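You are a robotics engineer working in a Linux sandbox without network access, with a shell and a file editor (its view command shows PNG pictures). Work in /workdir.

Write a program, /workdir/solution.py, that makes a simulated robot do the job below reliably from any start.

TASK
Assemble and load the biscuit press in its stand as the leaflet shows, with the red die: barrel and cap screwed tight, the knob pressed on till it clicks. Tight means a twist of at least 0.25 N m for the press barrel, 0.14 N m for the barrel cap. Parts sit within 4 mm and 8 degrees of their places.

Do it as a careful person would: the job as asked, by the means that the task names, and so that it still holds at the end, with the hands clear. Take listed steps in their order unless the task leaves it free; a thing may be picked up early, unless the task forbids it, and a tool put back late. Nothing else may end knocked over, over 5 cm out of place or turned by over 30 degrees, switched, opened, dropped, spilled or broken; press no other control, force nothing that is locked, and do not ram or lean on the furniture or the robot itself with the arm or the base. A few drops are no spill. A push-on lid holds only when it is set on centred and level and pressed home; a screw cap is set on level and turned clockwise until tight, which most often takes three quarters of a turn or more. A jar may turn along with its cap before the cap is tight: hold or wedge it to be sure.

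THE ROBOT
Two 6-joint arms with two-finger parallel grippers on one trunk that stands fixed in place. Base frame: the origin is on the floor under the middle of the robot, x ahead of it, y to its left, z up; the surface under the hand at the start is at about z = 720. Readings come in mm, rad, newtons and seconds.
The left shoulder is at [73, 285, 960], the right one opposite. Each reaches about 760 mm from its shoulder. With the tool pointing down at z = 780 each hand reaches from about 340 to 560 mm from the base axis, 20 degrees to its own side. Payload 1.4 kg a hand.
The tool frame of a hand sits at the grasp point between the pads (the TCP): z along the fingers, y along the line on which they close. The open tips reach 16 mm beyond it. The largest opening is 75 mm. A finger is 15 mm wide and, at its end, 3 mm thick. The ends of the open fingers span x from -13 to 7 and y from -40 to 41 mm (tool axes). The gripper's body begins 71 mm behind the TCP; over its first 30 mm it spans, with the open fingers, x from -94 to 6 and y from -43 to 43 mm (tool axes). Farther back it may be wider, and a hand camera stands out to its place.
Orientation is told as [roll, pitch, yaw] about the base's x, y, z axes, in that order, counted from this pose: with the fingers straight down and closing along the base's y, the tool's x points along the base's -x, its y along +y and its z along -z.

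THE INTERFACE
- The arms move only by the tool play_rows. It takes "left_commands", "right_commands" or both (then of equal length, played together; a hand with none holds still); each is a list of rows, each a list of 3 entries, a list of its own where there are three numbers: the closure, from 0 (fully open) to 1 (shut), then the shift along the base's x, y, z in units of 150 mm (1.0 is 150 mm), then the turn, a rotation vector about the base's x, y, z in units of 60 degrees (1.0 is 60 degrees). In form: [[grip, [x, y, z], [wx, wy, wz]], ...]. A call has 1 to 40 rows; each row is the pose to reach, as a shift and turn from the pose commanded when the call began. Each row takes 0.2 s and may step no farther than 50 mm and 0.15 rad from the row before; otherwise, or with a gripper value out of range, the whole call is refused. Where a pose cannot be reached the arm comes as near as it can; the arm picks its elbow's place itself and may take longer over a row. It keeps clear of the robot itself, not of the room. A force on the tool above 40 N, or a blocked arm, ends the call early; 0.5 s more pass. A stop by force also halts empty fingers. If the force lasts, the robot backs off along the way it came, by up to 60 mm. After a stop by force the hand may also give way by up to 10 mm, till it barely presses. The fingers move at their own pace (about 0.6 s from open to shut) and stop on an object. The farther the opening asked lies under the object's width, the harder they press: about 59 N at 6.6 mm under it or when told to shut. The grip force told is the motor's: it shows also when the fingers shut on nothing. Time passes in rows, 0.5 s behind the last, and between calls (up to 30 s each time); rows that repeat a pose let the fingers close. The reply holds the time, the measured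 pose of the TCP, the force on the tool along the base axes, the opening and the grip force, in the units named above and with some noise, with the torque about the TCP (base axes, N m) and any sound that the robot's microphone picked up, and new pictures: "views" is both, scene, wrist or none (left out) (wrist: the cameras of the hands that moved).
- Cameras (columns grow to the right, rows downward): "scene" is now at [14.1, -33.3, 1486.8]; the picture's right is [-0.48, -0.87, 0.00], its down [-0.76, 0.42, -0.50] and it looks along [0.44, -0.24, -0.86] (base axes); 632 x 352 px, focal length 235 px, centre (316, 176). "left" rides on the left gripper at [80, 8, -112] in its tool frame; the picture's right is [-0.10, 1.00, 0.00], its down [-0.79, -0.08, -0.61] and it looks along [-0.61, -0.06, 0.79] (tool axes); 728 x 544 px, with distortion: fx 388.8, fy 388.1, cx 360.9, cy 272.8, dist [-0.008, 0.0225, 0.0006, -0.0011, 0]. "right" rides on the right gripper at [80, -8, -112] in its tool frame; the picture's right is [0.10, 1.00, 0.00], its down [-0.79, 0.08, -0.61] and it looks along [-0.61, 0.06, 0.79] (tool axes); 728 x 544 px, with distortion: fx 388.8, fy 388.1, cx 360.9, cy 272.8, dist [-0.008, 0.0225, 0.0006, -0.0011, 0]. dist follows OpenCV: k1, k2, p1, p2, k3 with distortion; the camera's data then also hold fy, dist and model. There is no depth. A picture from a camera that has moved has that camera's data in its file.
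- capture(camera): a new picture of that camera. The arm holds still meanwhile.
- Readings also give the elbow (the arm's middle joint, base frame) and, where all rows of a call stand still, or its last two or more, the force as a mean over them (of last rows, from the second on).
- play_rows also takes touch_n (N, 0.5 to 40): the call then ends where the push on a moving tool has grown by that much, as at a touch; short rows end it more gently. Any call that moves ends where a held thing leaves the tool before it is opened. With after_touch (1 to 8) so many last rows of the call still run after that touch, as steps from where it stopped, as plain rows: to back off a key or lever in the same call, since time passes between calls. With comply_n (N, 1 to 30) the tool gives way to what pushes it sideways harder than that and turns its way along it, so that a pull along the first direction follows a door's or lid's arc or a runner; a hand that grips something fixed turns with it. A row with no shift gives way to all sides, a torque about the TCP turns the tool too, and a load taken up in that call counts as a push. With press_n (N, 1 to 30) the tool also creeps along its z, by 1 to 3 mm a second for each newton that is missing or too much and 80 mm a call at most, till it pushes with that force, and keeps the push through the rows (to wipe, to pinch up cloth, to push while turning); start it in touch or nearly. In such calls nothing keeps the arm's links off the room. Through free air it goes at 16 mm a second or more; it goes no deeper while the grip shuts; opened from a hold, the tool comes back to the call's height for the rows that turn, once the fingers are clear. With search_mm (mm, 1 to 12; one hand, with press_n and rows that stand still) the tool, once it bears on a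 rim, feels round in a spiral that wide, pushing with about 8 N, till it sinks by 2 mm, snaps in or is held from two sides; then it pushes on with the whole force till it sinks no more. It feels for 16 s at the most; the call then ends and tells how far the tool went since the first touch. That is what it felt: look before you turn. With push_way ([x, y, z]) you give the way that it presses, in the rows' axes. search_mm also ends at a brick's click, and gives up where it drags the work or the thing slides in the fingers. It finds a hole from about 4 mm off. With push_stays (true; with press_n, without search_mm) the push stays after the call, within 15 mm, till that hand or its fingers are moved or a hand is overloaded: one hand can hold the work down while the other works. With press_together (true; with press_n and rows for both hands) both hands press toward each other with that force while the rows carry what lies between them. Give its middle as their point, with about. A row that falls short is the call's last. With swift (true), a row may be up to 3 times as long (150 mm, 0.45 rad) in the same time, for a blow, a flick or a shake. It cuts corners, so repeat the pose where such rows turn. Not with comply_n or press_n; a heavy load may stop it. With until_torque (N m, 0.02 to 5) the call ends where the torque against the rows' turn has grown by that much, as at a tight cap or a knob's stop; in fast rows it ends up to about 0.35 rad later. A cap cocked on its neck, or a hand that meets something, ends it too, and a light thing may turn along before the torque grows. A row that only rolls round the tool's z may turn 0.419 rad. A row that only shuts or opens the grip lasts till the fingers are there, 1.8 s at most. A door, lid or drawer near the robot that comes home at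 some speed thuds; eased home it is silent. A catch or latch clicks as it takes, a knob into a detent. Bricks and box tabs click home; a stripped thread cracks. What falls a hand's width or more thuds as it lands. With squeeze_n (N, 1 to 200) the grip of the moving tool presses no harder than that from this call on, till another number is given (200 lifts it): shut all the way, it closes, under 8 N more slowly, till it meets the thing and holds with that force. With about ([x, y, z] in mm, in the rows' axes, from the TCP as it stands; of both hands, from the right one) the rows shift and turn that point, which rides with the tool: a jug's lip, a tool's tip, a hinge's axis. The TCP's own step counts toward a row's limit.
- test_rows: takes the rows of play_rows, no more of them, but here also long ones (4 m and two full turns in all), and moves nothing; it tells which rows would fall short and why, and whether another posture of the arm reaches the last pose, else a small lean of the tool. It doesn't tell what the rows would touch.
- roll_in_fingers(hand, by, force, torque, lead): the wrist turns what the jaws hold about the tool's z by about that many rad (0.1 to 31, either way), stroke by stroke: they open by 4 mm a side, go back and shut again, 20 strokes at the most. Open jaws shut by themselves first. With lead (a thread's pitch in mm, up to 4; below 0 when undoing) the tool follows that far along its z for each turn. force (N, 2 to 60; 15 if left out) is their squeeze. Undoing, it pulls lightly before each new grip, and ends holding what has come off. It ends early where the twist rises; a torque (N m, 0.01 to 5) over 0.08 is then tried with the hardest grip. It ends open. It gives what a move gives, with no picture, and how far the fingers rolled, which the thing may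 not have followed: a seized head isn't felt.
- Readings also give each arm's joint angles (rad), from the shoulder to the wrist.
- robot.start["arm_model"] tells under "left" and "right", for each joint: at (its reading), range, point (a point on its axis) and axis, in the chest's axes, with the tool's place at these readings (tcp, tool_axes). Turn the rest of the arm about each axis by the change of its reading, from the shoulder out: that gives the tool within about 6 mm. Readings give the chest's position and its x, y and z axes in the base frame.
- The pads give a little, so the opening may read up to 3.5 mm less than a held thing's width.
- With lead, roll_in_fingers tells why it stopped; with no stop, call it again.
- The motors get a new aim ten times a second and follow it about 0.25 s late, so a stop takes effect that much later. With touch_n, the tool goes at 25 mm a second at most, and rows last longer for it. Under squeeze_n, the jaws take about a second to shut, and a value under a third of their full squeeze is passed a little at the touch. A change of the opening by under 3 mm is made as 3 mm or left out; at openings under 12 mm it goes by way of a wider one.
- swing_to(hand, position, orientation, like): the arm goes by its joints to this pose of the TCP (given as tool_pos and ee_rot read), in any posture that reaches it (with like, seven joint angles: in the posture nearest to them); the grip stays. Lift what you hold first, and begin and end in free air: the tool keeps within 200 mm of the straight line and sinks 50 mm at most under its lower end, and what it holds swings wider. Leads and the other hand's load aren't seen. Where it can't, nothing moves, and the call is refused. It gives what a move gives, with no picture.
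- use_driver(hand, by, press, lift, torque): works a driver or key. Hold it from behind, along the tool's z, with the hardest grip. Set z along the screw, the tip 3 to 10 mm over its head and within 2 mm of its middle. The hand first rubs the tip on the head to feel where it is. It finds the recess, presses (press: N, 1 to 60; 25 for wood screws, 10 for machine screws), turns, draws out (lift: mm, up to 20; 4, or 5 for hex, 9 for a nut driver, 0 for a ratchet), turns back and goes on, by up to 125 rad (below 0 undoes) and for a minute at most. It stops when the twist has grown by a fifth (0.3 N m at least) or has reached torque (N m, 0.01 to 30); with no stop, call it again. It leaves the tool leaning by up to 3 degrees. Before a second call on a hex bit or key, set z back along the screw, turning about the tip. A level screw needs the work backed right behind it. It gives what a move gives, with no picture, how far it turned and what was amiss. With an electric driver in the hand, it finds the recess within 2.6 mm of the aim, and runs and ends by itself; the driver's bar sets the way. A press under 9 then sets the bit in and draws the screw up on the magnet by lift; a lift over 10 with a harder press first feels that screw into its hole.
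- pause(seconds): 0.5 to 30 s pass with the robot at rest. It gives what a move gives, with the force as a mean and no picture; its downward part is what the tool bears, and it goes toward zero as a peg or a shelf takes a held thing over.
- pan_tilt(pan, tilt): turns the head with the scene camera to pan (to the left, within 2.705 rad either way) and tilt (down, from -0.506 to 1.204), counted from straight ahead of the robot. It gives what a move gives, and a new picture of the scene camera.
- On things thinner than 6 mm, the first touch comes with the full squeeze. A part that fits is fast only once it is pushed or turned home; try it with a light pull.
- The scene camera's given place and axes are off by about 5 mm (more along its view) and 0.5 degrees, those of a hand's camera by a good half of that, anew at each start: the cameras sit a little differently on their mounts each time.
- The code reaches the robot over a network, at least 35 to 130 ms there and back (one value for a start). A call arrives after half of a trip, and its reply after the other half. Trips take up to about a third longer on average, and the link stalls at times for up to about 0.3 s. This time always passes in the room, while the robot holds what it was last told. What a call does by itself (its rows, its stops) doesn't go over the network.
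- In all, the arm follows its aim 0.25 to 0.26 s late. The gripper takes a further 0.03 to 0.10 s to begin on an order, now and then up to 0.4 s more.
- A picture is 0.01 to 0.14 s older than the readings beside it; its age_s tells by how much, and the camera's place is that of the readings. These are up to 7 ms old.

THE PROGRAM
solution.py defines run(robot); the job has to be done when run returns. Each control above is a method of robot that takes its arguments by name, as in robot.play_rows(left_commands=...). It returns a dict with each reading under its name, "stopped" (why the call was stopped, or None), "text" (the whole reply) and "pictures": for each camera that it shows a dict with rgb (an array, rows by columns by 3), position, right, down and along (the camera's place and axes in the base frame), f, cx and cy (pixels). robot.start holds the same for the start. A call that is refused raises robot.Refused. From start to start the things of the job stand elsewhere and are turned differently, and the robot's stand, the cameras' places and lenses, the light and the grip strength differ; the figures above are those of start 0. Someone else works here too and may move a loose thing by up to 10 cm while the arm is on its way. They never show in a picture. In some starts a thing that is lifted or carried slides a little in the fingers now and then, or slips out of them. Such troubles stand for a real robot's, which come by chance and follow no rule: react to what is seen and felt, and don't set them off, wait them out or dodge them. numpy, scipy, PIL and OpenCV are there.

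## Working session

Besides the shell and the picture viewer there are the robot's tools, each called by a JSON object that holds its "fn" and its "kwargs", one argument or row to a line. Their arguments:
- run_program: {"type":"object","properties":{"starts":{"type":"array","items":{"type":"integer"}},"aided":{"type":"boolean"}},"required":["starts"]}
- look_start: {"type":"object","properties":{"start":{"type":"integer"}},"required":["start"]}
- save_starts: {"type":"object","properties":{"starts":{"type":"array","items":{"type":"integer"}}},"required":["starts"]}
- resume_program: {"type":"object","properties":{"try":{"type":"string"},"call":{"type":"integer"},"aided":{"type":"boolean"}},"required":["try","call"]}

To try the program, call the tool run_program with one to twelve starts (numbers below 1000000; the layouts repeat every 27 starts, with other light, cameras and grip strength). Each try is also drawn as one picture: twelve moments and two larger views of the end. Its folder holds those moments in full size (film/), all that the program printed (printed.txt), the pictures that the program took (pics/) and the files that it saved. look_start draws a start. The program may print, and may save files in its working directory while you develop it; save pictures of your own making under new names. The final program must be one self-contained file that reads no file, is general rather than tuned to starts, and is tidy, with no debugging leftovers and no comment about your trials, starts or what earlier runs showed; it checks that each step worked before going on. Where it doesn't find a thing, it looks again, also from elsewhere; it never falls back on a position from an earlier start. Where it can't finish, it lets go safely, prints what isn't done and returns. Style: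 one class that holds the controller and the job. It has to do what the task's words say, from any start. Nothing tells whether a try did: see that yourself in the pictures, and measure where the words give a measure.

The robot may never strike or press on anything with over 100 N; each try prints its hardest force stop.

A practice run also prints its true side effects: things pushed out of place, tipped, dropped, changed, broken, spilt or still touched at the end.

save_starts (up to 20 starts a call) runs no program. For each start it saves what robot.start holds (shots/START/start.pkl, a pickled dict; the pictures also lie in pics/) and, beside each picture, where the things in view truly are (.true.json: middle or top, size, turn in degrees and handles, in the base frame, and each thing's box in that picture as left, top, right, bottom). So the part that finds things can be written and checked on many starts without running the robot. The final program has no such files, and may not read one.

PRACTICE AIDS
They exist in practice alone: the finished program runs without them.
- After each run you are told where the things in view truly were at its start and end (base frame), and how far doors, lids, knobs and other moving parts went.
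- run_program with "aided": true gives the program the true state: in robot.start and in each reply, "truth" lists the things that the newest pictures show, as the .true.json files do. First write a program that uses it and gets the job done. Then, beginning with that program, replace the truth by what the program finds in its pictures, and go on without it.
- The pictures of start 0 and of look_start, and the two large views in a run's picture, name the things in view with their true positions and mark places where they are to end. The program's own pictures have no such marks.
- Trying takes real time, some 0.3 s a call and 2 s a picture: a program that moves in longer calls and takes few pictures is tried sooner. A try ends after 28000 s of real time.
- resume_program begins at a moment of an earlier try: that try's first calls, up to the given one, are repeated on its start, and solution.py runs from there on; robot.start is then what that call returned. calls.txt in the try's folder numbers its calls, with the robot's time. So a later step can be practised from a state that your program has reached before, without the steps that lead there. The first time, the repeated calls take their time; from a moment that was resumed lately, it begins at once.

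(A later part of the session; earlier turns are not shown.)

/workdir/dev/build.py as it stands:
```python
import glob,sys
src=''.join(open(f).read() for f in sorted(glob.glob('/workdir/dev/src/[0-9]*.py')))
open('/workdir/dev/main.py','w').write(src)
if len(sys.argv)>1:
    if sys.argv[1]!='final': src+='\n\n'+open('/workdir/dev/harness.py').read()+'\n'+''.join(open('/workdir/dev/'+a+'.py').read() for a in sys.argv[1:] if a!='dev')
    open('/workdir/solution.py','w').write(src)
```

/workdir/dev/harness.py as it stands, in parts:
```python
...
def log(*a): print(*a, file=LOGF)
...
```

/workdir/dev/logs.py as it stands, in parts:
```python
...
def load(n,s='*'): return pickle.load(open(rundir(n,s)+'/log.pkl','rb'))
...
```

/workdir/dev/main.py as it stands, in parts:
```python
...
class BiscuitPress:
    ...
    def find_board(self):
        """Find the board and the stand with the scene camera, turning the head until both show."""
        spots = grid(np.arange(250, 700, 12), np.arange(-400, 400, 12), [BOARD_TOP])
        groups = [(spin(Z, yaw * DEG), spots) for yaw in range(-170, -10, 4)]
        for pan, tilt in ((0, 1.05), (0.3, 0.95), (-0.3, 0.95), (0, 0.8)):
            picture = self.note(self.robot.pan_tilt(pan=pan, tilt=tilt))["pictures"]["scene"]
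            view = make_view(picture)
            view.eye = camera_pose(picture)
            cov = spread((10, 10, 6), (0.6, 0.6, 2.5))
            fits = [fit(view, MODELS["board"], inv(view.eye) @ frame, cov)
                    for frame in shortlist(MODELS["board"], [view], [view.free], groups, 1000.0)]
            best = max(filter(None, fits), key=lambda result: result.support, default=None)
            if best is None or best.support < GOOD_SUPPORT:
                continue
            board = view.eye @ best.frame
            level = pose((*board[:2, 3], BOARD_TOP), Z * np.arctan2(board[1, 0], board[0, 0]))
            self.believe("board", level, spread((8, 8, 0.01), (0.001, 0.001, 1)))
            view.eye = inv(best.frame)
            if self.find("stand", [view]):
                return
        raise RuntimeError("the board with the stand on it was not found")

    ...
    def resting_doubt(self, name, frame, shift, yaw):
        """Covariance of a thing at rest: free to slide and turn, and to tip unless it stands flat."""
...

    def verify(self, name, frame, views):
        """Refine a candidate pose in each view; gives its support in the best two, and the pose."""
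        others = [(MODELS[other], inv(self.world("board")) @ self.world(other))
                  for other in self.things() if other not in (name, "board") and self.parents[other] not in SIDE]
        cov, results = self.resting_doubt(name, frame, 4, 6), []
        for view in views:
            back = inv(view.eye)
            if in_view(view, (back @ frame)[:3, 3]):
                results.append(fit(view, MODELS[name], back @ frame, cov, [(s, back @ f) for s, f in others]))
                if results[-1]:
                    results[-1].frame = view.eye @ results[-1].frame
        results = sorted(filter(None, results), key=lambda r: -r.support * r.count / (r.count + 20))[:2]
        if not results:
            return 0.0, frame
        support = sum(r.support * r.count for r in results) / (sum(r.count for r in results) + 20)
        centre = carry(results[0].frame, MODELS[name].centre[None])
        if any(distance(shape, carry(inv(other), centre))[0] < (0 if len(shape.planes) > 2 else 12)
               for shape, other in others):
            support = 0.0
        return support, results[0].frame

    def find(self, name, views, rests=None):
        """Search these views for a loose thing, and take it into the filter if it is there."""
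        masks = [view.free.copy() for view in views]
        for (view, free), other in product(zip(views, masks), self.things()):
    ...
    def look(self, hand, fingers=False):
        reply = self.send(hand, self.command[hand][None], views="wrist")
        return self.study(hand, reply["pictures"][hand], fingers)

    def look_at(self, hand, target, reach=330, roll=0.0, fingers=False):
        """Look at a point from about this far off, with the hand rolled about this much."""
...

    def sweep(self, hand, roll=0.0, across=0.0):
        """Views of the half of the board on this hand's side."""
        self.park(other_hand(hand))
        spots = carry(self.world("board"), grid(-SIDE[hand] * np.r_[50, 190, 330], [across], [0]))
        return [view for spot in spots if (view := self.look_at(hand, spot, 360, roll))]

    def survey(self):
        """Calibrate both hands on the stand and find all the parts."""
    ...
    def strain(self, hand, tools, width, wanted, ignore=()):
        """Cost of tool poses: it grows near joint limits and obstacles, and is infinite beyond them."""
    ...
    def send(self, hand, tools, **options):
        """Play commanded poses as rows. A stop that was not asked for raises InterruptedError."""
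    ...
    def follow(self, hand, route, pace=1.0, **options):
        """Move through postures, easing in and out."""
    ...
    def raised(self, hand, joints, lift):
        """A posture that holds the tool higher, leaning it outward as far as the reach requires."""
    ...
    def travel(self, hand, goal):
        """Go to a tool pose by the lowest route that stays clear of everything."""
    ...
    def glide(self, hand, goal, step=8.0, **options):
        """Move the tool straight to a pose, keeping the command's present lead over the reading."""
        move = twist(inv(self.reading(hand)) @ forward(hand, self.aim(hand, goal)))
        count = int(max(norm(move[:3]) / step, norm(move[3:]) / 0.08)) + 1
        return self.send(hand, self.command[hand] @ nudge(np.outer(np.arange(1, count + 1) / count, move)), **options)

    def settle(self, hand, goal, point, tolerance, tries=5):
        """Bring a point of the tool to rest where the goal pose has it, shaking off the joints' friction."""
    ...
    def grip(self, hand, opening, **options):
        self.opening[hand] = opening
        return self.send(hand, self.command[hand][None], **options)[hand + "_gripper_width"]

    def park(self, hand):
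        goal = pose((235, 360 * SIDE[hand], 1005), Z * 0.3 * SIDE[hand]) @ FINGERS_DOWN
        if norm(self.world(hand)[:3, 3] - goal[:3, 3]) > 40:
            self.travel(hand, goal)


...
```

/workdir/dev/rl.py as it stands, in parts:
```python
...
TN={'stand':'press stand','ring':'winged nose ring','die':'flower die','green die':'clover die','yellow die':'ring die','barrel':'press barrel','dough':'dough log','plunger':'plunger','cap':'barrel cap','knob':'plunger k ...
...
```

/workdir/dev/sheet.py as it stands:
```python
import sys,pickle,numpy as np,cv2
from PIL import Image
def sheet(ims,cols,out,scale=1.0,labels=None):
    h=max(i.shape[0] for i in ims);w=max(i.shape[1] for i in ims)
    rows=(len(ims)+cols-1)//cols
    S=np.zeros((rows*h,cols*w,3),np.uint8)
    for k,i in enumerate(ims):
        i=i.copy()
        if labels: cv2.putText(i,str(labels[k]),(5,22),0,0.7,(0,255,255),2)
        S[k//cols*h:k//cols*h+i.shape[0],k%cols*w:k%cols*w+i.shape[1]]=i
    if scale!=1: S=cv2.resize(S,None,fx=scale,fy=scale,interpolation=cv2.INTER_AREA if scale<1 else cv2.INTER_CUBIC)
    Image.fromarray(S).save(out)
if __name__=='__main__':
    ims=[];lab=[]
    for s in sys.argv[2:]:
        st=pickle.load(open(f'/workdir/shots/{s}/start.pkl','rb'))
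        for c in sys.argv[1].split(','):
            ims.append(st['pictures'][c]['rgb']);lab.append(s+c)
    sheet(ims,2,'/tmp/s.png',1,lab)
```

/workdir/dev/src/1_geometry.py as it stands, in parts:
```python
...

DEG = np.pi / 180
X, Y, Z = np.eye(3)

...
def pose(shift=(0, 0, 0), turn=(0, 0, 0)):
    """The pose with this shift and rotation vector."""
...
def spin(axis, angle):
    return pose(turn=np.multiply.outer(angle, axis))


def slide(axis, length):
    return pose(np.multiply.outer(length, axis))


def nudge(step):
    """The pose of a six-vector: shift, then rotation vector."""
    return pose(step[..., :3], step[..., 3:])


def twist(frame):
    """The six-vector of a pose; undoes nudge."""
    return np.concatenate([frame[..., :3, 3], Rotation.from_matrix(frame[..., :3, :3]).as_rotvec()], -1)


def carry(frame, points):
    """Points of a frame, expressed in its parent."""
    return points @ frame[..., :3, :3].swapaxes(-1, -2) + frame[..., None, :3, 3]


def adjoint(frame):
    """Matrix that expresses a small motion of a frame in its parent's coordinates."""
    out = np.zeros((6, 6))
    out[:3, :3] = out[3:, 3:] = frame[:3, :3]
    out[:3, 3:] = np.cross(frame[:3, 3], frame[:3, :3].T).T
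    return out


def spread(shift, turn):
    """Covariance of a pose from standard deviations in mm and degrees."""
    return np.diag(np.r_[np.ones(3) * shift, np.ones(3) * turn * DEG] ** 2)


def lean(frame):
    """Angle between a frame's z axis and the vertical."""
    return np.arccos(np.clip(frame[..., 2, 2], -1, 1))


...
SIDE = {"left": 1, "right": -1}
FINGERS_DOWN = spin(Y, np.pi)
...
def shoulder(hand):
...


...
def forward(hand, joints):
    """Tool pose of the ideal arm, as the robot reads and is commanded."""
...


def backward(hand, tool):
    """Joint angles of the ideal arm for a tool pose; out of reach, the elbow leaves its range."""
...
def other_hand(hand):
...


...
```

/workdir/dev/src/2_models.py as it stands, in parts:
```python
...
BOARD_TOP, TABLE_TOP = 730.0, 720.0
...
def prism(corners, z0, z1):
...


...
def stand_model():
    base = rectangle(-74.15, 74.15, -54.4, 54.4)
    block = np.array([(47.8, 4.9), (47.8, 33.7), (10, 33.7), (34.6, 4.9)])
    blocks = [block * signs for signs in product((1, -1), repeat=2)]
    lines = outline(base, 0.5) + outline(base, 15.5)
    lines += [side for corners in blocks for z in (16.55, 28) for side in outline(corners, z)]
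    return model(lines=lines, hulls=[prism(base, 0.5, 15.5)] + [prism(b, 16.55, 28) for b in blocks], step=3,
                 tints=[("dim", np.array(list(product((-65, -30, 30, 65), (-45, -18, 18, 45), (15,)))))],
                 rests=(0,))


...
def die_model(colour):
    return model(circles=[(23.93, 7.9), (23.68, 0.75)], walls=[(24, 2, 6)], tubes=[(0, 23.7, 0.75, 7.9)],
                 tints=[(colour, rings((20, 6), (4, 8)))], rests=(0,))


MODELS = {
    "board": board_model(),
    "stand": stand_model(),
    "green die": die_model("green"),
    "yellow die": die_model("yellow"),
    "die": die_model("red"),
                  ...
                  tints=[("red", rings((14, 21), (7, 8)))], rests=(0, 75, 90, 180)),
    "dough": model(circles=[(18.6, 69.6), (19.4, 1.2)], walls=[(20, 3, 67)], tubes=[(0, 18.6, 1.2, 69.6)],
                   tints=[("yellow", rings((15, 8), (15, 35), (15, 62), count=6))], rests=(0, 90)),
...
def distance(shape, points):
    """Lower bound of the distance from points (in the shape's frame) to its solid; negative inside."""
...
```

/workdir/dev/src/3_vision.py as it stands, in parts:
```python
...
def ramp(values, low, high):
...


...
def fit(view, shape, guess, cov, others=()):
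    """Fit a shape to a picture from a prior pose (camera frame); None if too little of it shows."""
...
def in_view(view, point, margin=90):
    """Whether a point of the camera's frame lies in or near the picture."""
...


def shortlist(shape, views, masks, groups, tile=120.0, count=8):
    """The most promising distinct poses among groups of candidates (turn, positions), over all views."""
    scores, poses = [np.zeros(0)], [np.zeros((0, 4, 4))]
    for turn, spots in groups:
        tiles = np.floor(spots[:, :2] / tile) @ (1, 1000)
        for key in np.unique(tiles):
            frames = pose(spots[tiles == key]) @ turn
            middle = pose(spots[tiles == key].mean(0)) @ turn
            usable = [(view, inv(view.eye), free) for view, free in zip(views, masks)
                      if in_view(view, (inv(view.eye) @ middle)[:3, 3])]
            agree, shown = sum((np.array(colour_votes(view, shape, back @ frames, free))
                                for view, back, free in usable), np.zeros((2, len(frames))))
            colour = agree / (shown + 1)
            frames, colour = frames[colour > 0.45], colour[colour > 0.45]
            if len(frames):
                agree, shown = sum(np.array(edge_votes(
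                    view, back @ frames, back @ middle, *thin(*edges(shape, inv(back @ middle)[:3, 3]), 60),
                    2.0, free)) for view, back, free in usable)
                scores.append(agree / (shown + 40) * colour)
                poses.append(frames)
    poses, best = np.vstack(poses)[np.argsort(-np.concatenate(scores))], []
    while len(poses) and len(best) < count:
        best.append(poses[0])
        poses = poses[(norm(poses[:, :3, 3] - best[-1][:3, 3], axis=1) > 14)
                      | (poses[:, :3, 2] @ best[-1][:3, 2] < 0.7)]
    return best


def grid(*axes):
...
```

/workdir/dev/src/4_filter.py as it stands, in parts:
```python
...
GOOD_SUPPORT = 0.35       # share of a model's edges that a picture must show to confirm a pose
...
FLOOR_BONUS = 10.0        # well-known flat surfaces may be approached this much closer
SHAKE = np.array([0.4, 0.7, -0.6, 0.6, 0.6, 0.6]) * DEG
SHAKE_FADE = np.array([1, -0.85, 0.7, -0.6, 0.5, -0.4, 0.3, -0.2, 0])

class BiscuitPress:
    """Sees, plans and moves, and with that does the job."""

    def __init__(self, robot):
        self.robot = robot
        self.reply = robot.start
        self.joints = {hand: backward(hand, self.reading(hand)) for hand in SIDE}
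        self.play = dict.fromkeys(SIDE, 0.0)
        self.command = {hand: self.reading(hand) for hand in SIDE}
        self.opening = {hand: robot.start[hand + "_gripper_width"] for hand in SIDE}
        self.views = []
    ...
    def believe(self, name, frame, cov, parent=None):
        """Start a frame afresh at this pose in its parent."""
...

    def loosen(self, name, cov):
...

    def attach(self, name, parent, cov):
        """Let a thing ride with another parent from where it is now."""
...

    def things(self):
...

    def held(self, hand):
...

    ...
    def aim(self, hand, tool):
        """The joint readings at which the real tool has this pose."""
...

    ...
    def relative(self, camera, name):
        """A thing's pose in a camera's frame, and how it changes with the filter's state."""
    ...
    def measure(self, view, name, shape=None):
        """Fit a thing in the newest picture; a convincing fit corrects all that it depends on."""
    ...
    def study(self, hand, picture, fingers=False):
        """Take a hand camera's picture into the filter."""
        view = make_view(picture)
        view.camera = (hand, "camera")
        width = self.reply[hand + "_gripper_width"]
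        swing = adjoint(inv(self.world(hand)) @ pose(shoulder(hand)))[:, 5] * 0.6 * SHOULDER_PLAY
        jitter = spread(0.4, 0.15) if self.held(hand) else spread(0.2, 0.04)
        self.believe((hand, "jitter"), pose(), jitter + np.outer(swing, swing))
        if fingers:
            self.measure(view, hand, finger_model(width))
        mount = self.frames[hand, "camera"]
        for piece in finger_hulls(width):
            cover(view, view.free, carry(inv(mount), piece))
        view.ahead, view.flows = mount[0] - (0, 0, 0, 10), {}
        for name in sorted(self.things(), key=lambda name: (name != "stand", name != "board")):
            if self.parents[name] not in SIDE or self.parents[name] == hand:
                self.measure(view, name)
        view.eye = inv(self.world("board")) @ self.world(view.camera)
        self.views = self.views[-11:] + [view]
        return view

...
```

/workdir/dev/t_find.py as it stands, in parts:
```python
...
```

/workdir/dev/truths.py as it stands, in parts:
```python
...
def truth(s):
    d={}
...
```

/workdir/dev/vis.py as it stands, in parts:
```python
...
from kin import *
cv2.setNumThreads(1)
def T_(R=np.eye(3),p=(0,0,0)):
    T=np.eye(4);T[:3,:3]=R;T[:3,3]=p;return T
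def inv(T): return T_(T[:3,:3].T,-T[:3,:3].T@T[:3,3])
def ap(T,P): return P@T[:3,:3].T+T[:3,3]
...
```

View /tmp/s.png

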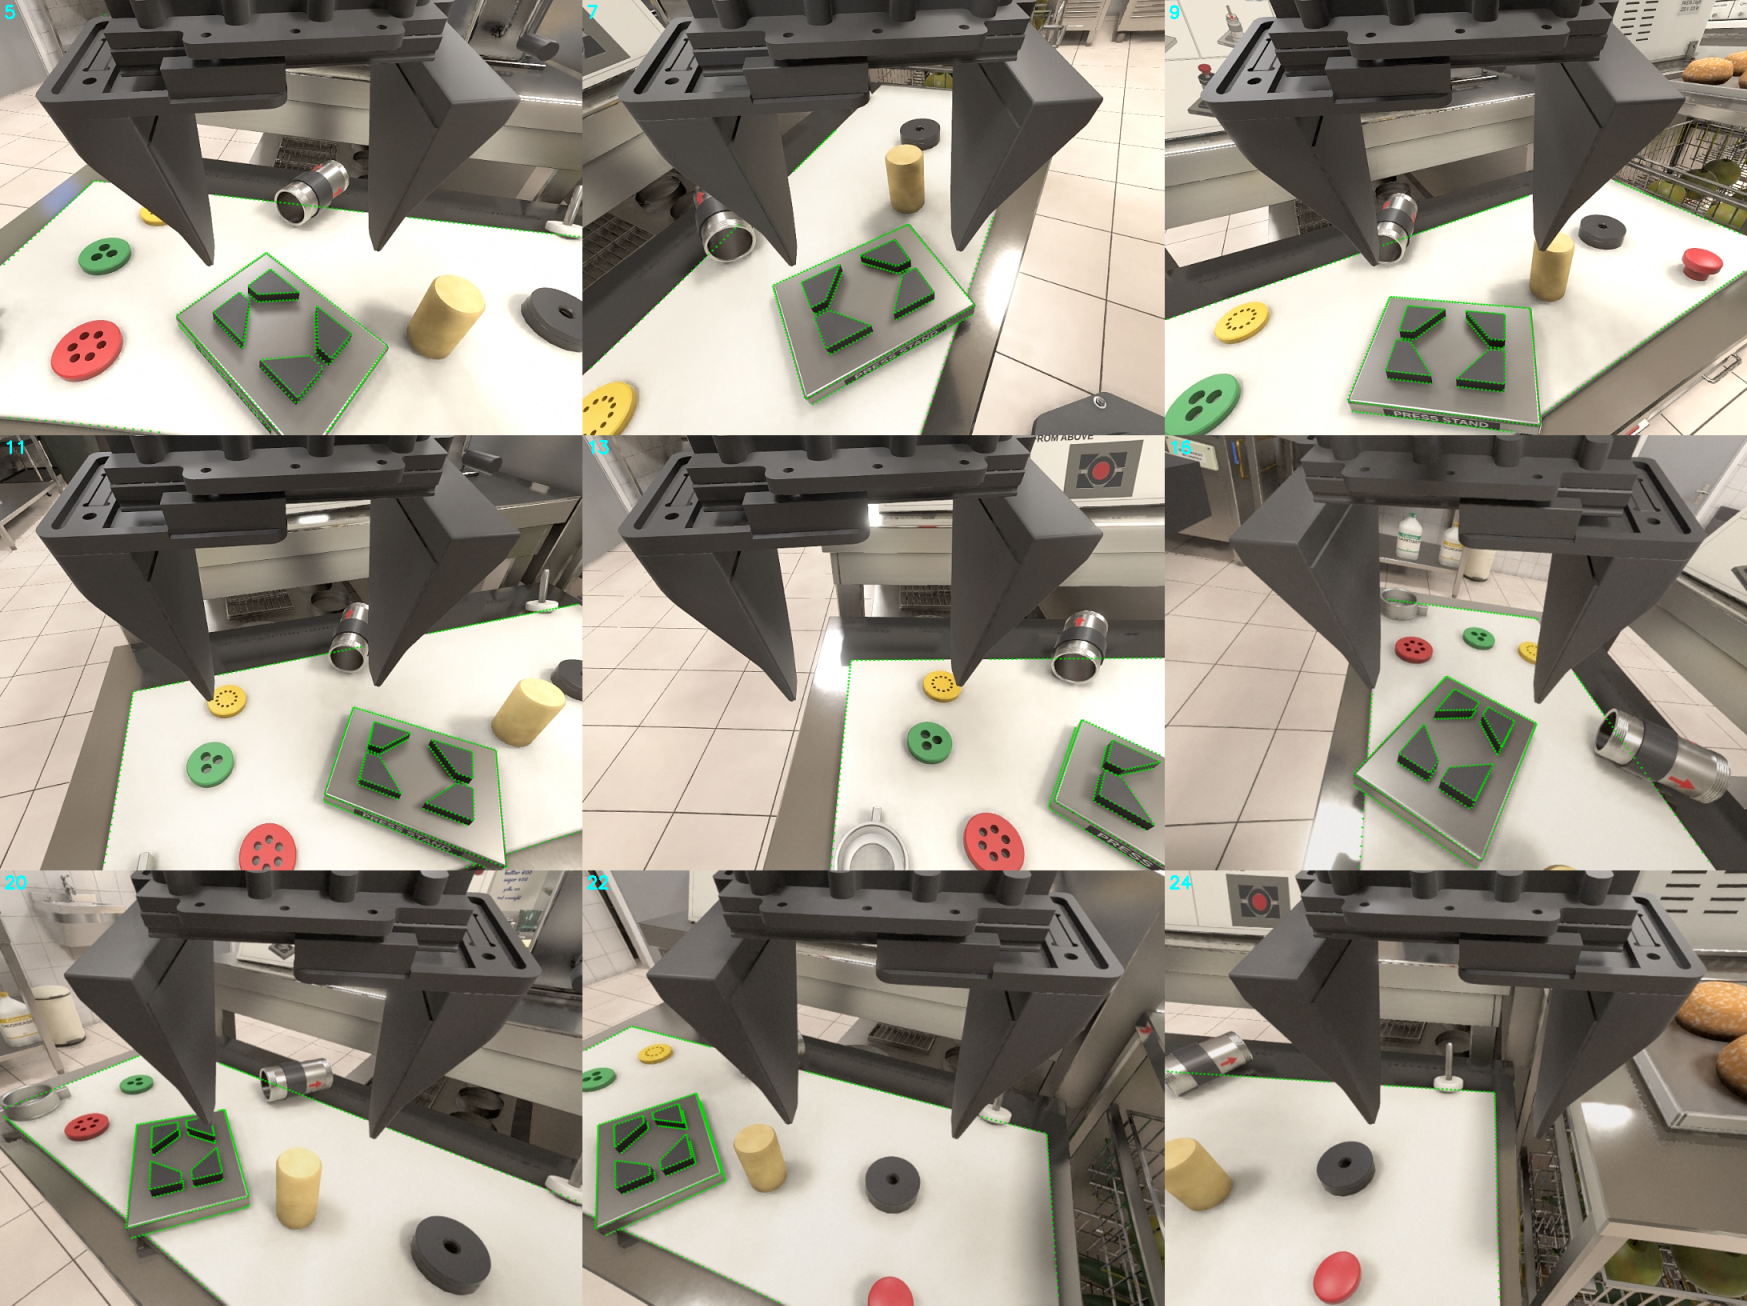

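```bash
cd /workdir/dev/src
cat > ../ed.py <<'E'
"ed(file, old, new) and defn(file, source of a def replacing the one of the same name)"
import re,glob
def path(n): return glob.glob('/workdir/dev/src/%s*.py'%n)[0]
def ed(n,old,new,count=1):
    p=path(n);s=open(p).read();assert s.count(old)>=1,('missing',old);assert count!=1 or s.count(old)==1,('many',old);open(p,'w').write(s.replace(old,new))
def span(s,name,ind):
    m=re.search(r'^%sdef %s\('%(ind,name),s,re.M)
    if not m: return None
    e=re.search(r'\n\n+(?= {0,%d}\S)|\n*\Z'%len(ind),s[m.start():]);return m.start(),m.start()+e.start()
def defn(src,after=None):
    src=src.strip('\n');ind,name=re.match(r'( *)def (\w+)',src).groups()
    for p in sorted(glob.glob('/workdir/dev/src/*.py')):
        s=open(p).read();sp=span(s,name,ind)
        if sp: open(p,'w').write(s[:sp[0]]+src+s[sp[1]:]);return
    for p in sorted(glob.glob('/workdir/dev/src/*.py')):
        s=open(p).read();sp=after and span(s,after,ind)
        if sp: open(p,'w').write(s[:sp[1]]+('\n\n' if ind else '\n\n\n')+src+s[sp[1]:]);return
    raise KeyError(name)
def rm(name,ind='    '):
    for p in sorted(glob.glob('/workdir/dev/src/*.py')):
        s=open(p).read();sp=span(s,name,ind)
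        if sp: open(p,'w').write(s[:sp[0]].rstrip('\n')+s[sp[1]:]);return
    raise KeyError(name)
E
cd ..; python - <<'E'
from ed import *
ed(1,"DEG = np.pi / 180\n","cv2.setNumThreads(1)\n\nDEG = np.pi / 180\n")
ed(2,"tubes=[(0, 23.7, 0.75, 7.9)]","tubes=[(0, 23.7, 0, 7.9)]")
ed(2,"tubes=[(0, 18.6, 1.2, 69.6)]","tubes=[(0, 18.6, 0, 69.6), (0, 19.9, 4, 66)]")
ed(2,"hulls=[prism(base, 0.5, 15.5)]","hulls=[prism(base, 0, 15.5)]")
ed(4,"""        view.eye = inv(self.world("board")) @ self.world(view.camera)
""","""        board, slope = self.relative(view.camera, "board")
        view.eye, view.doubt = inv(board), slope @ self.cov @ slope.T
""")
ed(5,"view.eye = inv(best.frame)\n","view.eye, view.doubt = inv(best.frame), best.cov\n")
defn('''
    def verify(self, name, frame, views):
        """Refine a candidate pose over the views, nearest first; gives its support and the pose."""
        others = [(MODELS[other], inv(self.world("board")) @ self.world(other))
                  for other in self.things() if other not in (name, "board") and self.parents[other] not in SIDE]
        views = [view for view in views if in_view(view, (inv(view.eye) @ frame)[:3, 3])]
        cov, support, evidence = self.resting_doubt(name, frame, 4, 6), 0.0, 25.0
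        for view in sorted(views, key=lambda view: norm(view.eye[:3, 3] - frame[:3, 3]))[:5]:
            back, local = inv(view.eye), adjoint(inv(frame))
            doubt = cov + 2 * local @ view.doubt @ local.T + spread(0.5, 0.5)
            result = fit(view, MODELS[name], back @ frame, doubt, [(shape, back @ at) for shape, at in others])
            if result:
                weight = result.count * (300 / norm(result.frame[:3, 3])) ** 2
                support += weight * result.support * ramp(result.surprise, 60, 15)
                evidence += weight
            if result and result.support > GOOD_SUPPORT:
                gain = solve(doubt, cov).T
                frame = frame @ nudge(gain @ twist(inv(back @ frame) @ result.frame))
                cov = cov - gain @ (doubt - result.cov) @ gain.T
        centre = carry(frame, MODELS[name].centre[None])
        clash = any(distance(shape, carry(inv(at), centre))[0] < (0 if shape is MODELS["stand"] else 12)
                    for shape, at in others)
        return (0.0 if clash else support / evidence), frame
''')
ed(3,"""            usable = [(view, inv(view.eye), free) for view, free in zip(views, masks)
                      if in_view(view, (inv(view.eye) @ middle)[:3, 3])]
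""","""            usable = [(view, inv(view.eye), free) for view, free in zip(views, masks)
                      if in_view(view, (inv(view.eye) @ middle)[:3, 3])]
            usable = sorted(usable, key=lambda entry: norm((entry[1] @ middle)[:3, 3]))[:4]
""")
ed(5,"def sweep(self, hand, roll=0.0, across=0.0):","def sweep(self, hand, roll=0.0, across=-50.0):")
ed(4,"SHAKE = np","""PAD = np.array([-1.0, 0, 11])               # the spot of the finger pads that meets a part's axis
TIP_CORNERS = np.array([(5.5, 16.0), (-8.2, 15.0)]) - PAD[::2]
GRASP_TILTS = np.r_[np.arange(-60, 61, 7.5), -135, -90, 90, 135, 180] * DEG
GRASP_TURNS = np.arange(0, 360, 15) * DEG
BACK_OFF = 60.0
SHAKE = np""")
ed(4,"\n\nclass BiscuitPress","""
# The leaflet's steps. Heights are those of the part's foot over the foot of its base: where it
# first could touch (entry), where it is let go (release) and where it ends (seat). On the part,
# the fingertips reach down to tip; from the side or from below they take it at middle.
JOB = {
    "ring": Record(base="stand", entry=28, release=16, seat=16, width=58, tip=13.5, middle=12, squeeze=60),
    "die": Record(base="ring", entry=24.3, release=21, seat=5, width=48, tip=3.5, middle=4.5, squeeze=20),
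    "barrel": Record(base="ring", entry=24.3, release=14, seat=14, width=54, tip=48, middle=60, squeeze=60),
    "dough": Record(base="barrel", entry=100, release=42, seat=0, width=40, tip=60, middle=35, squeeze=4),
    "plunger": Record(base="barrel", entry=100, release=70, seat=70, width=10, tip=40, middle=40, squeeze=30),
    "cap": Record(base="barrel", entry=137, release=88, seat=88, width=58, tip=4, middle=9.5, squeeze=40),
    "knob": Record(base="plunger", entry=66.3, release=51, seat=51, width=36, tip=13, middle=18, squeeze=60),
}
TIGHT = {"barrel": 0.25, "cap": 0.14}       # N m
REVERSIBLE = ("die", "dough")


class BiscuitPress""")
E
cd src; cat > 7_planning.py <<'E'
    # ------------------------------------------------------------ planning

    def seat(self, name, height):
        """An upright pose on the axis of a part's base, at this height over the base's foot."""
        frame = self.world("stand")
        frame[:3, 3] = carry(self.world(JOB[name].base), height * Z[None])[0]
        return frame

    def pick_costs(self, hand, name, frame, ignore=()):
        """Cost of each grasp of a part at this pose, and of its approach."""
        tools, opening = frame @ grasps(name), open_width(name)
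        cost = self.strain(hand, tools, opening, 16, ignore)
        fine = np.isfinite(cost)
        cost[fine] += 0.5 * self.strain(hand, tools[fine] @ slide(Z, -BACK_OFF), opening, 16, ignore)
        return cost + 1.5 * lean(tools @ FINGERS_DOWN)

    def seat_costs(self, hand, name, holds):
        """Cost of fitting a part with these tool poses (part's frame; last index: turn about the axis)."""
        part, press = JOB[name], [name, *(other for other in JOB if self.parents.get(other) == "stand")]
        cost = sum(self.strain(hand, self.seat(name, height) @ holds, open_width(name), 16, press) / 2
                   for height in (part.release + 12, part.entry + 25))
        if name in TIGHT:
            window = np.array([np.roll(cost, i, -1) for i in range(9)])
            window = np.where(np.isfinite(np.cumsum(window, 0)), window, 3.0)
            return np.where(np.isfinite(sum(np.roll(cost, i, -1) for i in range(4))), window.mean(0), np.inf)
        heading = np.arctan2(*(self.seat(name, 0)[:3, 3] - shoulder(hand))[1::-1])
        return cost + 0.3 * ((self.seat(name, 0) @ holds)[..., :3, 0] @ spin(Z, heading)[:3, 0] + 1)

    def finish_costs(self, hand, name):
        """For each grasp: the least cost of fitting the part when it is held so."""
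        cost = self.seat_costs(hand, name, grasps(name)) + 1.5 * abs(GRASP_TILTS - 0.15)[:, None]
        cost[abs(GRASP_TILTS) > 61 * DEG] = np.inf
        if name == "ring":
            return np.minimum(cost, np.roll(cost, len(GRASP_TURNS) // 2, 1))
        return np.broadcast_to(cost.min(1, keepdims=True), cost.shape)

    def free_spots(self, name):
        """Places of the board, in its frame, where a part can be put down between the others."""
        spots = grid(np.arange(-300, 301, 30.0), np.arange(-90, 91, 30.0), [10])
        points = carry(self.world("board"), spots)
        gaps = np.min([distance(MODELS[other], carry(inv(self.world(other)), points))
                       for other in self.things() if other not in (name, "board")], 0)
        order = np.argsort(norm(points[:, :2] - (350, 0.5 * self.world("stand")[1, 3]), axis=1) - 2 * gaps.clip(0, 80))
        return spots[order][gaps[order] > MODELS[name].size * 0.6 + 22] * (1, 1, 0)

    def rest_poses(self, name):
        """World poses at which a part can be put down: upright, or on its side to turn it over."""
        shape, spots = MODELS[name], self.free_spots(name)
        turns = [spin(Z, yaw * DEG) for yaw in ((0, 60, 120) if name == "ring" else (0,))]
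        poses = [pose(spot) @ turn for spot in spots[:30] for turn in turns]
        if self.world(name)[2, 2] < 0.5:
            for spot, yaw in product(spots[:8], range(0, 360, 45)):
                turn = spin(Z, yaw * DEG) @ spin(Y, 90 * DEG) @ pose(-shape.centre)
                poses.append(pose(spot - carry(turn, shape.skin)[:, 2].min() * Z) @ turn)
        return [self.world("board") @ frame for frame in poses]

    def plan(self, name):
        """Choose the hand and the grasp, and a place to put the part down if no grasp serves at once."""
        frames = [self.world(name)] + [self.world(name) @ pose(2 * MODELS[name].centre, np.pi * X)] * (name in REVERSIBLE)
        if name != "ring":
            frames = [frame @ spin(Z, np.arctan2(frame[2, 1], frame[2, 0])) for frame in frames]
        finish = {hand: self.finish_costs(hand, name) for hand in SIDE}
        picks = [(hand, frame, self.pick_costs(hand, name, frame)) for hand, frame in product(SIDE, frames)]
        best = Record(cost=np.inf)

        def consider(hand, frame, cost, spot):
            index = np.unravel_index(cost.argmin(), cost.shape)
            if cost[index] < best.cost:
                vars(best).update(hand=hand, frame=frame, grasp=grasps(name)[index], cost=cost[index], spot=spot,
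                                  tilt=GRASP_TILTS[index[0]] / DEG)

        for hand, frame, cost in picks:
            consider(hand, frame, cost + finish[hand], None)
        floor = min(cost.min() for _, _, cost in picks) + min(cost.min() for cost in finish.values()) + RELAY_COST
        for spot in self.rest_poses(name) if best.cost > floor else ():
            there = {hand: self.pick_costs(hand, name, spot, [name]) for hand in SIDE}
            onward = min((there[hand] + finish[hand]).min() for hand in SIDE) + RELAY_COST
            for hand, frame, cost in picks:
                free_turn = spot[2, 2] > 0.9 and name != "ring"
                consider(hand, frame, cost + onward + (there[hand].min(1, keepdims=True) if free_turn else there[hand]), spot)
        if not np.isfinite(best.cost):
            raise RuntimeError(f"the {name} is out of reach")
        return best

E
cat > 8_job.py <<'E'
    # ------------------------------------------------------------ handling

    def confirm(self, hand, name):
        """Look, and tell whether the thing is seen where it is believed to be, or very near."""
        view = self.look(hand)
        if name in view.seen and not view.seen[name].good:
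            self.loosen(name, self.resting_doubt(name, self.frames[name], 5, 6))
            self.measure(view, name)
        return name in view.seen and view.seen[name].good

    def locate(self, name):
        """Find a thing anew: in the last picture, round its last place, then all over the board."""
        last = self.world(name)[:3, 3] if name in self.frames else None
        self.frames.pop(name, None)
        views = self.views[-1:]
        for step in range(5):
            if self.find(name, views) or self.find(name, views, MODELS[name].rests):
                return
            if step == 0 and last is not None:
                hand = min(SIDE, key=lambda hand: norm(self.world(hand)[:3, 3] - last))
                views = views + [self.look_at(hand, last * (1, 1, 0) + BOARD_TOP * Z, 330, roll) for roll in (0.6, -0.6)]
            else:
                views = views + [view for hand in SIDE for view in self.sweep(hand, (step - 2) * 0.6, 40 * (-1) ** step)]
            views = [view for view in views if view]
        raise RuntimeError(f"the {name} was not found")

    def pick(self, name, plan):
        """Take a part as planned; False if it turned out to be elsewhere or was missed."""
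        hand, part = plan.hand, JOB[name]
        grasp = inv(self.world(name)) @ plan.frame @ plan.grasp
        self.park(other_hand(hand))
        self.opening[hand] = open_width(name)
        for back, tolerance in ((BACK_OFF, None), (22, None), (0, 1.2)):
            expected = self.world(name) @ grasp
            if back == BACK_OFF:
                self.travel(hand, expected @ slide(Z, -back))
            else:
                self.glide(hand, expected @ slide(Z, -back), 12, touch_n=15)
            if tolerance:
                self.settle(hand, expected, PAD, tolerance, 3)
            elif not self.confirm(hand, name):
                self.locate(name)
                return False
            elif norm(twist(inv(expected) @ self.world(name) @ grasp) * (1, 1, 1, 60, 60, 60)) > 14:
                return False
        width = self.grip(hand, 0, squeeze_n=part.squeeze)
        if not part.width - 6 < width < part.width + 3:
            self.let_go(hand, name)
            return False
        self.take(hand, name, inv(self.world(hand)) @ self.world(name) @ inv(inv(self.world(name)) @ plan.frame @ pose()) if False else inv(self.world(hand)) @ self.world(name) @ grasp @ inv(plan.grasp))
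        start = backward(hand, self.command[hand])
        self.follow(hand, np.array([start, self.raised(hand, start, 28)]), 0.4)
        self.look(hand)
        return True

    def take(self, hand, name, frame):
        """Note a part as gripped at this pose in the tool; the pads draw its axis into their midplane."""
        axis = frame[:3, 2] * (1, 0, 1) / norm(frame[::2, 2])
        frame = pose(PAD) @ pose(turn=np.cross(frame[:3, 2], axis)) @ pose(-PAD) @ frame
        frame[1, 3] = 0
        self.believe(name, frame, grip_doubt(frame, 1.5, 2.5), hand)

    def let_go(self, hand, name, parent="board"):
        """Open the hand and draw it back."""
        if self.held(hand):
            self.attach(name, parent, spread(1.5, 1.5))
        self.grip(hand, open_width(name))
        self.glide(hand, self.world(hand) @ slide(Z, -BACK_OFF * 0.8), 10)

    def set_down(self, hand, name, spot):
        holds = inv(self.frames[name])[None]
        if spot[2, 2] > 0.9 and name != "ring":
            holds = spin(Z, GRASP_TURNS) @ holds
        else:
            holds = spin(Z, np.arange(-4, 5) * 3 * DEG) @ holds
        cost = sum(self.strain(hand, slide(Z, height) @ spot @ holds, open_width(name), 16) for height in (12, 25))
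        turn = holds[cost.argmin()] @ self.frames[name]
        for height in (20, 5):
            goal = slide(Z, height) @ spot @ turn @ inv(self.frames[name])
            if height == 20:
                self.travel(hand, goal)
                self.look(hand)
            else:
                self.settle(hand, goal, self.frames[name][:3, 3], 1.5, 3)
        self.glide(hand, slide(Z, -4) @ spot @ turn @ inv(self.frames[name]), 3)
        self.let_go(hand, name)
        self.confirm(hand, name)

    # ------------------------------------------------------------ the job

    def height(self, name):
        """Height of a part's foot over the foot of its base."""
        return self.world(name)[2, 3] - self.world(JOB[name].base)[2, 3]

    def aligned(self, name, height, turn):
        """The tool pose that holds a part upright over its base."""
        return self.seat(name, height) @ spin(Z, turn) @ inv(self.frames[name])

    def lower(self, hand, name, turn, entry, bottom):
        """Centre a part just over an opening and let it down; True if it went in."""
        self.settle(hand, self.aligned(name, entry + 5, turn), self.frames[name][:3, 3], 0.6)
        self.glide(hand, self.aligned(name, bottom - 4, turn), 3)
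        self.trace_pose(name, "lowered")
        if self.height(name) > entry - 3:
            self.send(hand, np.array([self.command[hand]] * 3), press_n=8, search_mm=4, push_way=[0, 0, -1])
            self.trace_pose(name, "searched")
        return self.height(name) < entry - 2

    def trace_pose(self, name, tag):
        hand = self.parents[name]
        e = twist(inv(self.seat(name, 0)) @ self.world(name))
        log("   ", tag, name, e[:3], (self.world(name)[:2, 2]) / DEG, "F", self.reply.get(str(hand) + "_wrist_force"), self.reply.get(str(hand) + "_moment"))

    def insert(self, hand, name):
        part = JOB[name]
        cost = self.seat_costs(hand, name, spin(Z, GRASP_TURNS) @ inv(self.frames[name]))
        if name == "ring":
            cost[np.round(GRASP_TURNS / DEG) % 180 != 0] = np.inf
        turn = GRASP_TURNS[cost.argmin()]
        self.travel(hand, self.aligned(name, part.entry + 25, turn))
        self.loosen(name, grip_doubt(self.frames[name], 1.5, 2.5))
        self.look(hand)
        self.settle(hand, self.aligned(name, part.entry + 7, turn), self.frames[name][:3, 3], 1.0, 2)
        self.look(hand)
        self.lower(hand, name, turn, part.entry, part.release)
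        self.loosen(name, grip_doubt(self.frames[name], 1.5, 2.5))
        self.look(hand)
        self.trace_pose(name, "seen")
        if name in TIGHT:
            self.screw(hand, name)
        if name == "knob":
            self.press_home(hand, name)
        self.let_go(hand, name, "stand")
        turn = twist(inv(self.seat(name, 0)) @ self.world(name))[5]
        self.believe(name, inv(self.world("stand")) @ self.seat(name, part.seat) @ spin(Z, turn), spread((1, 1, 3), 1.5), "stand")
        self.loosen("stand", spread((0.5, 0.5, 0), (0, 0, 0.5)))
        self.look(hand)
        self.trace_pose(name, "released")

    def screw(self, hand, name):
        for stroke in range(7):
            axis = self.seat(name, 0)
            hold = inv(axis) @ self.world(hand)
            angles = np.arange(-30, 31) * 5 * DEG
            fine = np.isfinite(self.strain(hand, axis @ spin(Z, angles) @ hold, open_width(name), 12, [name, *JOB, "stand"]))
            ahead, behind = np.r_[fine[30::-1], False].argmin() - 1, np.r_[fine[30:], False].argmin() - 1
            if stroke:
                self.attach(name, "stand", spread(1, 1))
                self.grip(hand, open_width(name))
                back = min(behind, 24)
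                self.follow(hand, self.aim(hand, axis @ spin(Z, angles[30:31 + back]) @ hold), 0.8)
                self.look(hand)
                self.trace_pose(name, "open")
                axis = self.seat(name, 0)
                hold = spin(Z, back * 5 * DEG) @ hold
                self.settle(hand, axis @ hold, PAD, 1.0, 2)
                self.grip(hand, 0, squeeze_n=25)
                self.take(hand, name, inv(self.world(hand)) @ self.world(name))
                ahead += back
            for i in range(0, min(ahead, 24) - 2, 3):
                tools = slide(Z, -4) @ axis @ spin(Z, -(i + np.arange(1, 7) / 2) * 5 * DEG) @ hold
                reply = self.send(hand, forward(hand, self.aim(hand, tools)), until_torque=0.45)
                self.trace_pose(name, "turn %d %d" % (stroke, i * 5 + 15))
                if reply["stopped"]:
                    return

    def press_home(self, hand, name):
        for force in (10, 18, 28):
            self.send(hand, np.array([self.command[hand]] * 10), press_n=force, push_way=[0, 0, -1])
            self.trace_pose(name, "pressed")

    def assemble(self, name):
        for _ in range(8):
            if name not in self.frames:
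                self.locate(name)
            plan = self.plan(name)
            if not self.pick(name, plan):
                continue
            if plan.spot is not None:
                self.set_down(plan.hand, name, plan.spot)
                continue
            self.insert(plan.hand, name)
            return
        raise RuntimeError(f"the {name} could not be fitted")

    def run(self):
        self.survey()
        for name in JOB:
            self.assemble(name)
        for hand in SIDE:
            self.park(hand)

E
cd ..; python - <<'E'
from ed import *
ed(8,"""inv(self.world(hand)) @ self.world(name) @ inv(inv(self.world(name)) @ plan.frame @ pose()) if False else ""","")
ed(4,"BACK_OFF = 60.0\n","BACK_OFF = 60.0\nRELAY_COST = 3.0\n")
ed(4,"\n\nclass BiscuitPress",'''

def grasps(name):
    """Tool poses in a part's frame, by tilt against its axis and by turn about it."""
    part = JOB[name]
    drops = (np.c_[np.sin(GRASP_TILTS), np.cos(GRASP_TILTS)] @ TIP_CORNERS.T).max(1)
    heights = np.where(abs(GRASP_TILTS) < 61 * DEG, part.tip + drops, part.middle)
    tilted = slide(Z, heights) @ spin(Y, -GRASP_TILTS) @ FINGERS_DOWN @ pose(-PAD)
    return spin(Z, GRASP_TURNS) @ tilted[:, None]


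def open_width(name):
    return min(75, JOB[name].width + 22)


def grip_doubt(frame, shift, turn):
    """Covariance of a part at this pose in the tool: it can slide and turn between the pads."""
    local = adjoint(inv(frame) @ pose(PAD))
    own = spread(0.01, (0.01, 0.01, 0.5 * turn))
    return local @ spread((shift, 0.4, shift), (0.6, turn, 0.6)) @ local.T + own


class BiscuitPress''')
E
python build.py dev; cd ..; export OMP_NUM_THREADS=1 OPENBLAS_NUM_THREADS=1; (python dev/t_find.py 9 > /tmp/o1.txt &) ; cat > dev/t_plan.py <<'E'
from rl import *
def world(s):
    st=pickle.load(open(f'/workdir/shots/{s}/start.pkl','rb'));b=BiscuitPress(Record(start=st));T=truth(s)
    B=T['white prep board'];Bp=pose([*B['centre'][:2],730],Z*B['yaw']*DEG);b.believe('board',Bp,spread(1,1))
    for n in list(MODELS)[1:]:
        if TN[n] not in T: continue
        t=T[TN[n]];c=carry(inv(Bp),np.array([t['centre']]))[0];R=spin(Z,(t['yaw']-B['yaw'])*DEG)
        if t['tilt']>60: R=R@spin(Y,-t['tilt']*DEG)
        elif t['tilt']:
            o=np.array([np.sign(c[0]),0,0]) if abs(c[0])>355 and abs(c[1])<138 else np.array([0,np.sign(c[1]),0]);R=spin(np.cross(Z,o),t['tilt']*DEG)@R
        f=pose(c)@R@pose(-MODELS[n].centre)
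        if not t['tilt']: f[2,3]=0
        b.believe(n,f,spread(1,1),'board')
    for h in SIDE: b.joints[h]=backward(h,pose((235,360*SIDE[h],1005),Z*0.3*SIDE[h])@FINGERS_DOWN)
    return b
if __name__=='__main__':
  for s in eval(sys.argv[1]):
    b=world(s);out=[];t=time.time()
    for n in JOB:
        o=n+':'
        for k in range(3):
            try: p=b.plan(n)
            except RuntimeError: o+=' NONE';break
            o+=' %s%.0f/%.1f'%(p.hand[0],p.tilt,p.cost)
            if p.spot is None: break
            o+='>%s'%('U' if p.spot[2,2]>.9 else 'L');b.frames[n]=inv(b.world('board'))@p.spot
        out.append(o);b.believe(n,inv(b.world('stand'))@b.seat(n,JOB[n].seat),spread(1,1),'stand')
    print(s,'%.0fs'%(time.time()-t),' | '.join(out),flush=True)
E
python dev/t_plan.py 'range(27)'; cat /tmp/o1.txt
```

```text
0 8s ring: r7/1.7 | die: r0/1.1 | barrel: NONE | dough: r15/1.4 | plunger: r7/1.2 | cap: r60/3.7 | knob: r7/1.2
1 2s ring: r7/1.7 | die: l0/1.0 | barrel: l60/3.3 | dough: l7/1.2 | plunger: r7/1.1 | cap: l15/1.5 | knob: r7/1.0
2 7s ring: l15/2.0 | die: l15/1.4 | barrel: r-60/7.8>U l22/1.9 | dough: l22/2.0 | plunger: r52/3.7 | cap: l45/3.6 | knob: l45/4.3
3 8s ring: r7/1.7 | die: l22/1.8 | barrel: r-60/6.5>U r7/1.4 | dough: r7/1.1 | plunger: r7/1.1 | cap: r7/1.5 | knob: r15/1.3
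4 1s ring: l7/1.6 | die: l38/2.0 | barrel: l60/3.1 | dough: r15/1.4 | plunger: l15/1.2 | cap: r7/1.6 | knob: r7/1.3
5 1s ring: l7/2.0 | die: l7/1.1 | barrel: r52/3.6 | dough: r22/1.8 | plunger: r15/1.6 | cap: r22/2.3 | knob: r22/1.8
6 2s ring: r30/3.0 | die: r30/2.2 | barrel: r52/3.7 | dough: r45/3.1 | plunger: r38/2.8 | cap: r45/4.4 | knob: r38/2.9
7 1s ring: l30/2.8 | die: l30/2.2 | barrel: l52/3.7 | dough: r45/3.4 | plunger: r45/3.2 | cap: r52/5.1 | knob: l38/2.6
8 9s ring: l7/1.7 | die: r15/1.1 | barrel: l-60/6.7>U r7/1.4 | dough: l15/1.7 | plunger: r7/1.2 | cap: r7/1.6 | knob: r7/1.2
9 8s ring: l7/1.6 | die: l7/1.0 | barrel: NONE | dough: r0/1.1 | plunger: r7/1.1 | cap: r7/1.5 | knob: r0/1.0
10 13s ring: l7/1.6 | die: l0/1.0 | barrel: r-38/5.9 | dough: r-60/4.9 | plunger: r7/1.1 | cap: l22/2.2 | knob: r7/1.0
11 8s ring: l7/1.8 | die: r7/1.0 | barrel: r-60/6.6>U r7/1.4 | dough: r22/2.1 | plunger: r15/1.4 | cap: r15/1.8 | knob: r15/1.3
12 7s ring: r7/1.7 | die: r0/1.0 | barrel: r-60/6.6>U r7/1.4 | dough: r7/1.1 | plunger: r7/1.1 | cap: r22/2.0 | knob: r7/1.0
13 6s ring: l7/1.6 | die: l0/1.0 | barrel: r-60/7.0 | dough: r7/1.1 | plunger: r7/1.1 | cap: l22/2.2 | knob: r7/1.0
14 1s ring: l30/2.8 | die: l0/1.0 | barrel: l60/3.6 | dough: r45/3.1 | plunger: r38/3.0 | cap: r45/4.7 | knob: l15/1.5
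15 1s ring: l7/1.7 | die: l7/1.6 | barrel: l60/3.0 | dough: l7/1.2 | plunger: NONE | cap: l38/3.0 | knob: l22/2.0
16 6s ring: r15/2.0 | die: r15/1.4 | barrel: r60/6.1 | dough: r22/2.2 | plunger: r22/2.0 | cap: r38/2.6 | knob: r22/2.0
17 7s ring: l7/1.7 | die: l7/1.1 | barrel: l-45/6.7>U l7/1.6 | dough: l-52/5.1 | plunger: r38/2.7 | cap: l22/2.2 | knob: r38/2.7
18 6s ring: l22/2.5 | die: l22/1.9 | barrel: NONE | dough: r15/1.5 | plunger: r22/1.9 | cap: r15/1.9 | knob: r15/1.4
19 6s ring: l7/1.7 | die: l7/1.0 | barrel: l-45/6.8>U l7/1.4 | dough: l22/1.8 | plunger: NONE | cap: l45/3.7 | knob: l38/2.6
20 6s ring: r15/2.0 | die: r30/2.3 | barrel: l60/6.7 | dough: r22/2.1 | plunger: r22/1.9 | cap: r30/2.9 | knob: r22/2.0
21 7s ring: l22/2.4 | die: l15/1.8 | barrel: r60/4.6 | dough: l30/2.2 | plunger: r38/2.8 | cap: l30/3.1 | knob: r45/3.0
22 6s ring: l7/1.8 | die: l7/1.2 | barrel: r-60/7.8>U l15/1.6 | dough: l22/1.8 | plunger: r38/2.6 | cap: l45/3.1 | knob: NONE
23 7s ring: r7/1.7 | die: l30/2.2 | barrel: r-45/6.5>U r7/1.4 | dough: r15/1.4 | plunger: r7/1.8 | cap: r7/1.8 | knob: r15/1.3
24 1s ring: l22/2.4 | die: r7/1.0 | barrel: l38/3.0 | dough: r22/1.8 | plunger: r15/1.4 | cap: r15/1.9 | knob: r15/1.4
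25 7s ring: r15/1.9 | die: r38/2.8 | barrel: l-45/6.9>U r15/1.7 | dough: r22/1.9 | plunger: r22/1.8 | cap: r30/2.6 | knob: r22/1.8
26 1s ring: r15/2.0 | die: r22/2.2 | barrel: r52/3.6 | dough: r30/2.2 | plunger: r22/1.9 | cap: r30/2.6 | knob: r22/1.8
1 19s green 0.74/0.00 | yellow 0.89/0.33 | die 0.86/0.38 | knob 0.69/0.54 | dough 0.86/0.25 | cap 0.80/0.25 | barrel 0.55/0.33 | ring 0.63/0.13 | plunger 0.62/0.12
4 19s green 0.80/0.00 | yellow 0.90/0.30 | die 0.79/0.25 | knob 0.73/0.00 | dough 0.83/0.30 | cap 0.65/0.30 | barrel 0.64/0.33 | ring 0.68/0.16 | plunger 0.12/0.11 MISSING
10 19s green 0.75/0.00 | yellow 0.86/0.32 | die 0.80/0.23 | knob 0.76/0.20 | dough 0.78/0.70 BAD [-0.2  4.  -3.1] 1 | cap 0.75/0.25 | barrel 0.47/0.47 BAD [ 119.1 -346.2   -8.2] 11 | ring 0.73/0.24 | plunger 0.68/0.12
15 16s green 0.80/0.00 | yellow 0.89/0.29 | die 0.74/0.27 | knob 0.79/0.21 | dough 0.83/0.35 | cap 0.77/0.28 | barrel 0.62/0.40 | ring 0.68/0.39 | plunger 0.54/0.27
19 16s green 0.84/0.00 | yellow 0.87/0.27 | die 0.86/0.19 | knob 0.76/0.00 | dough 0.86/0.27 | cap 0.84/0.42 | barrel 0.43/0.40 | ring 0.61/0.48 | plunger 0.63/0.14
22 16s green 0.75/0.19 | yellow 0.88/0.28 | die 0.80/0.26 | knob 0.81/0.28 | dough 0.79/0.25 | cap 0.62/0.36 | barrel 0.63/0.26 | ring 0.62/0.25 | plunger 0.69/0.11
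```

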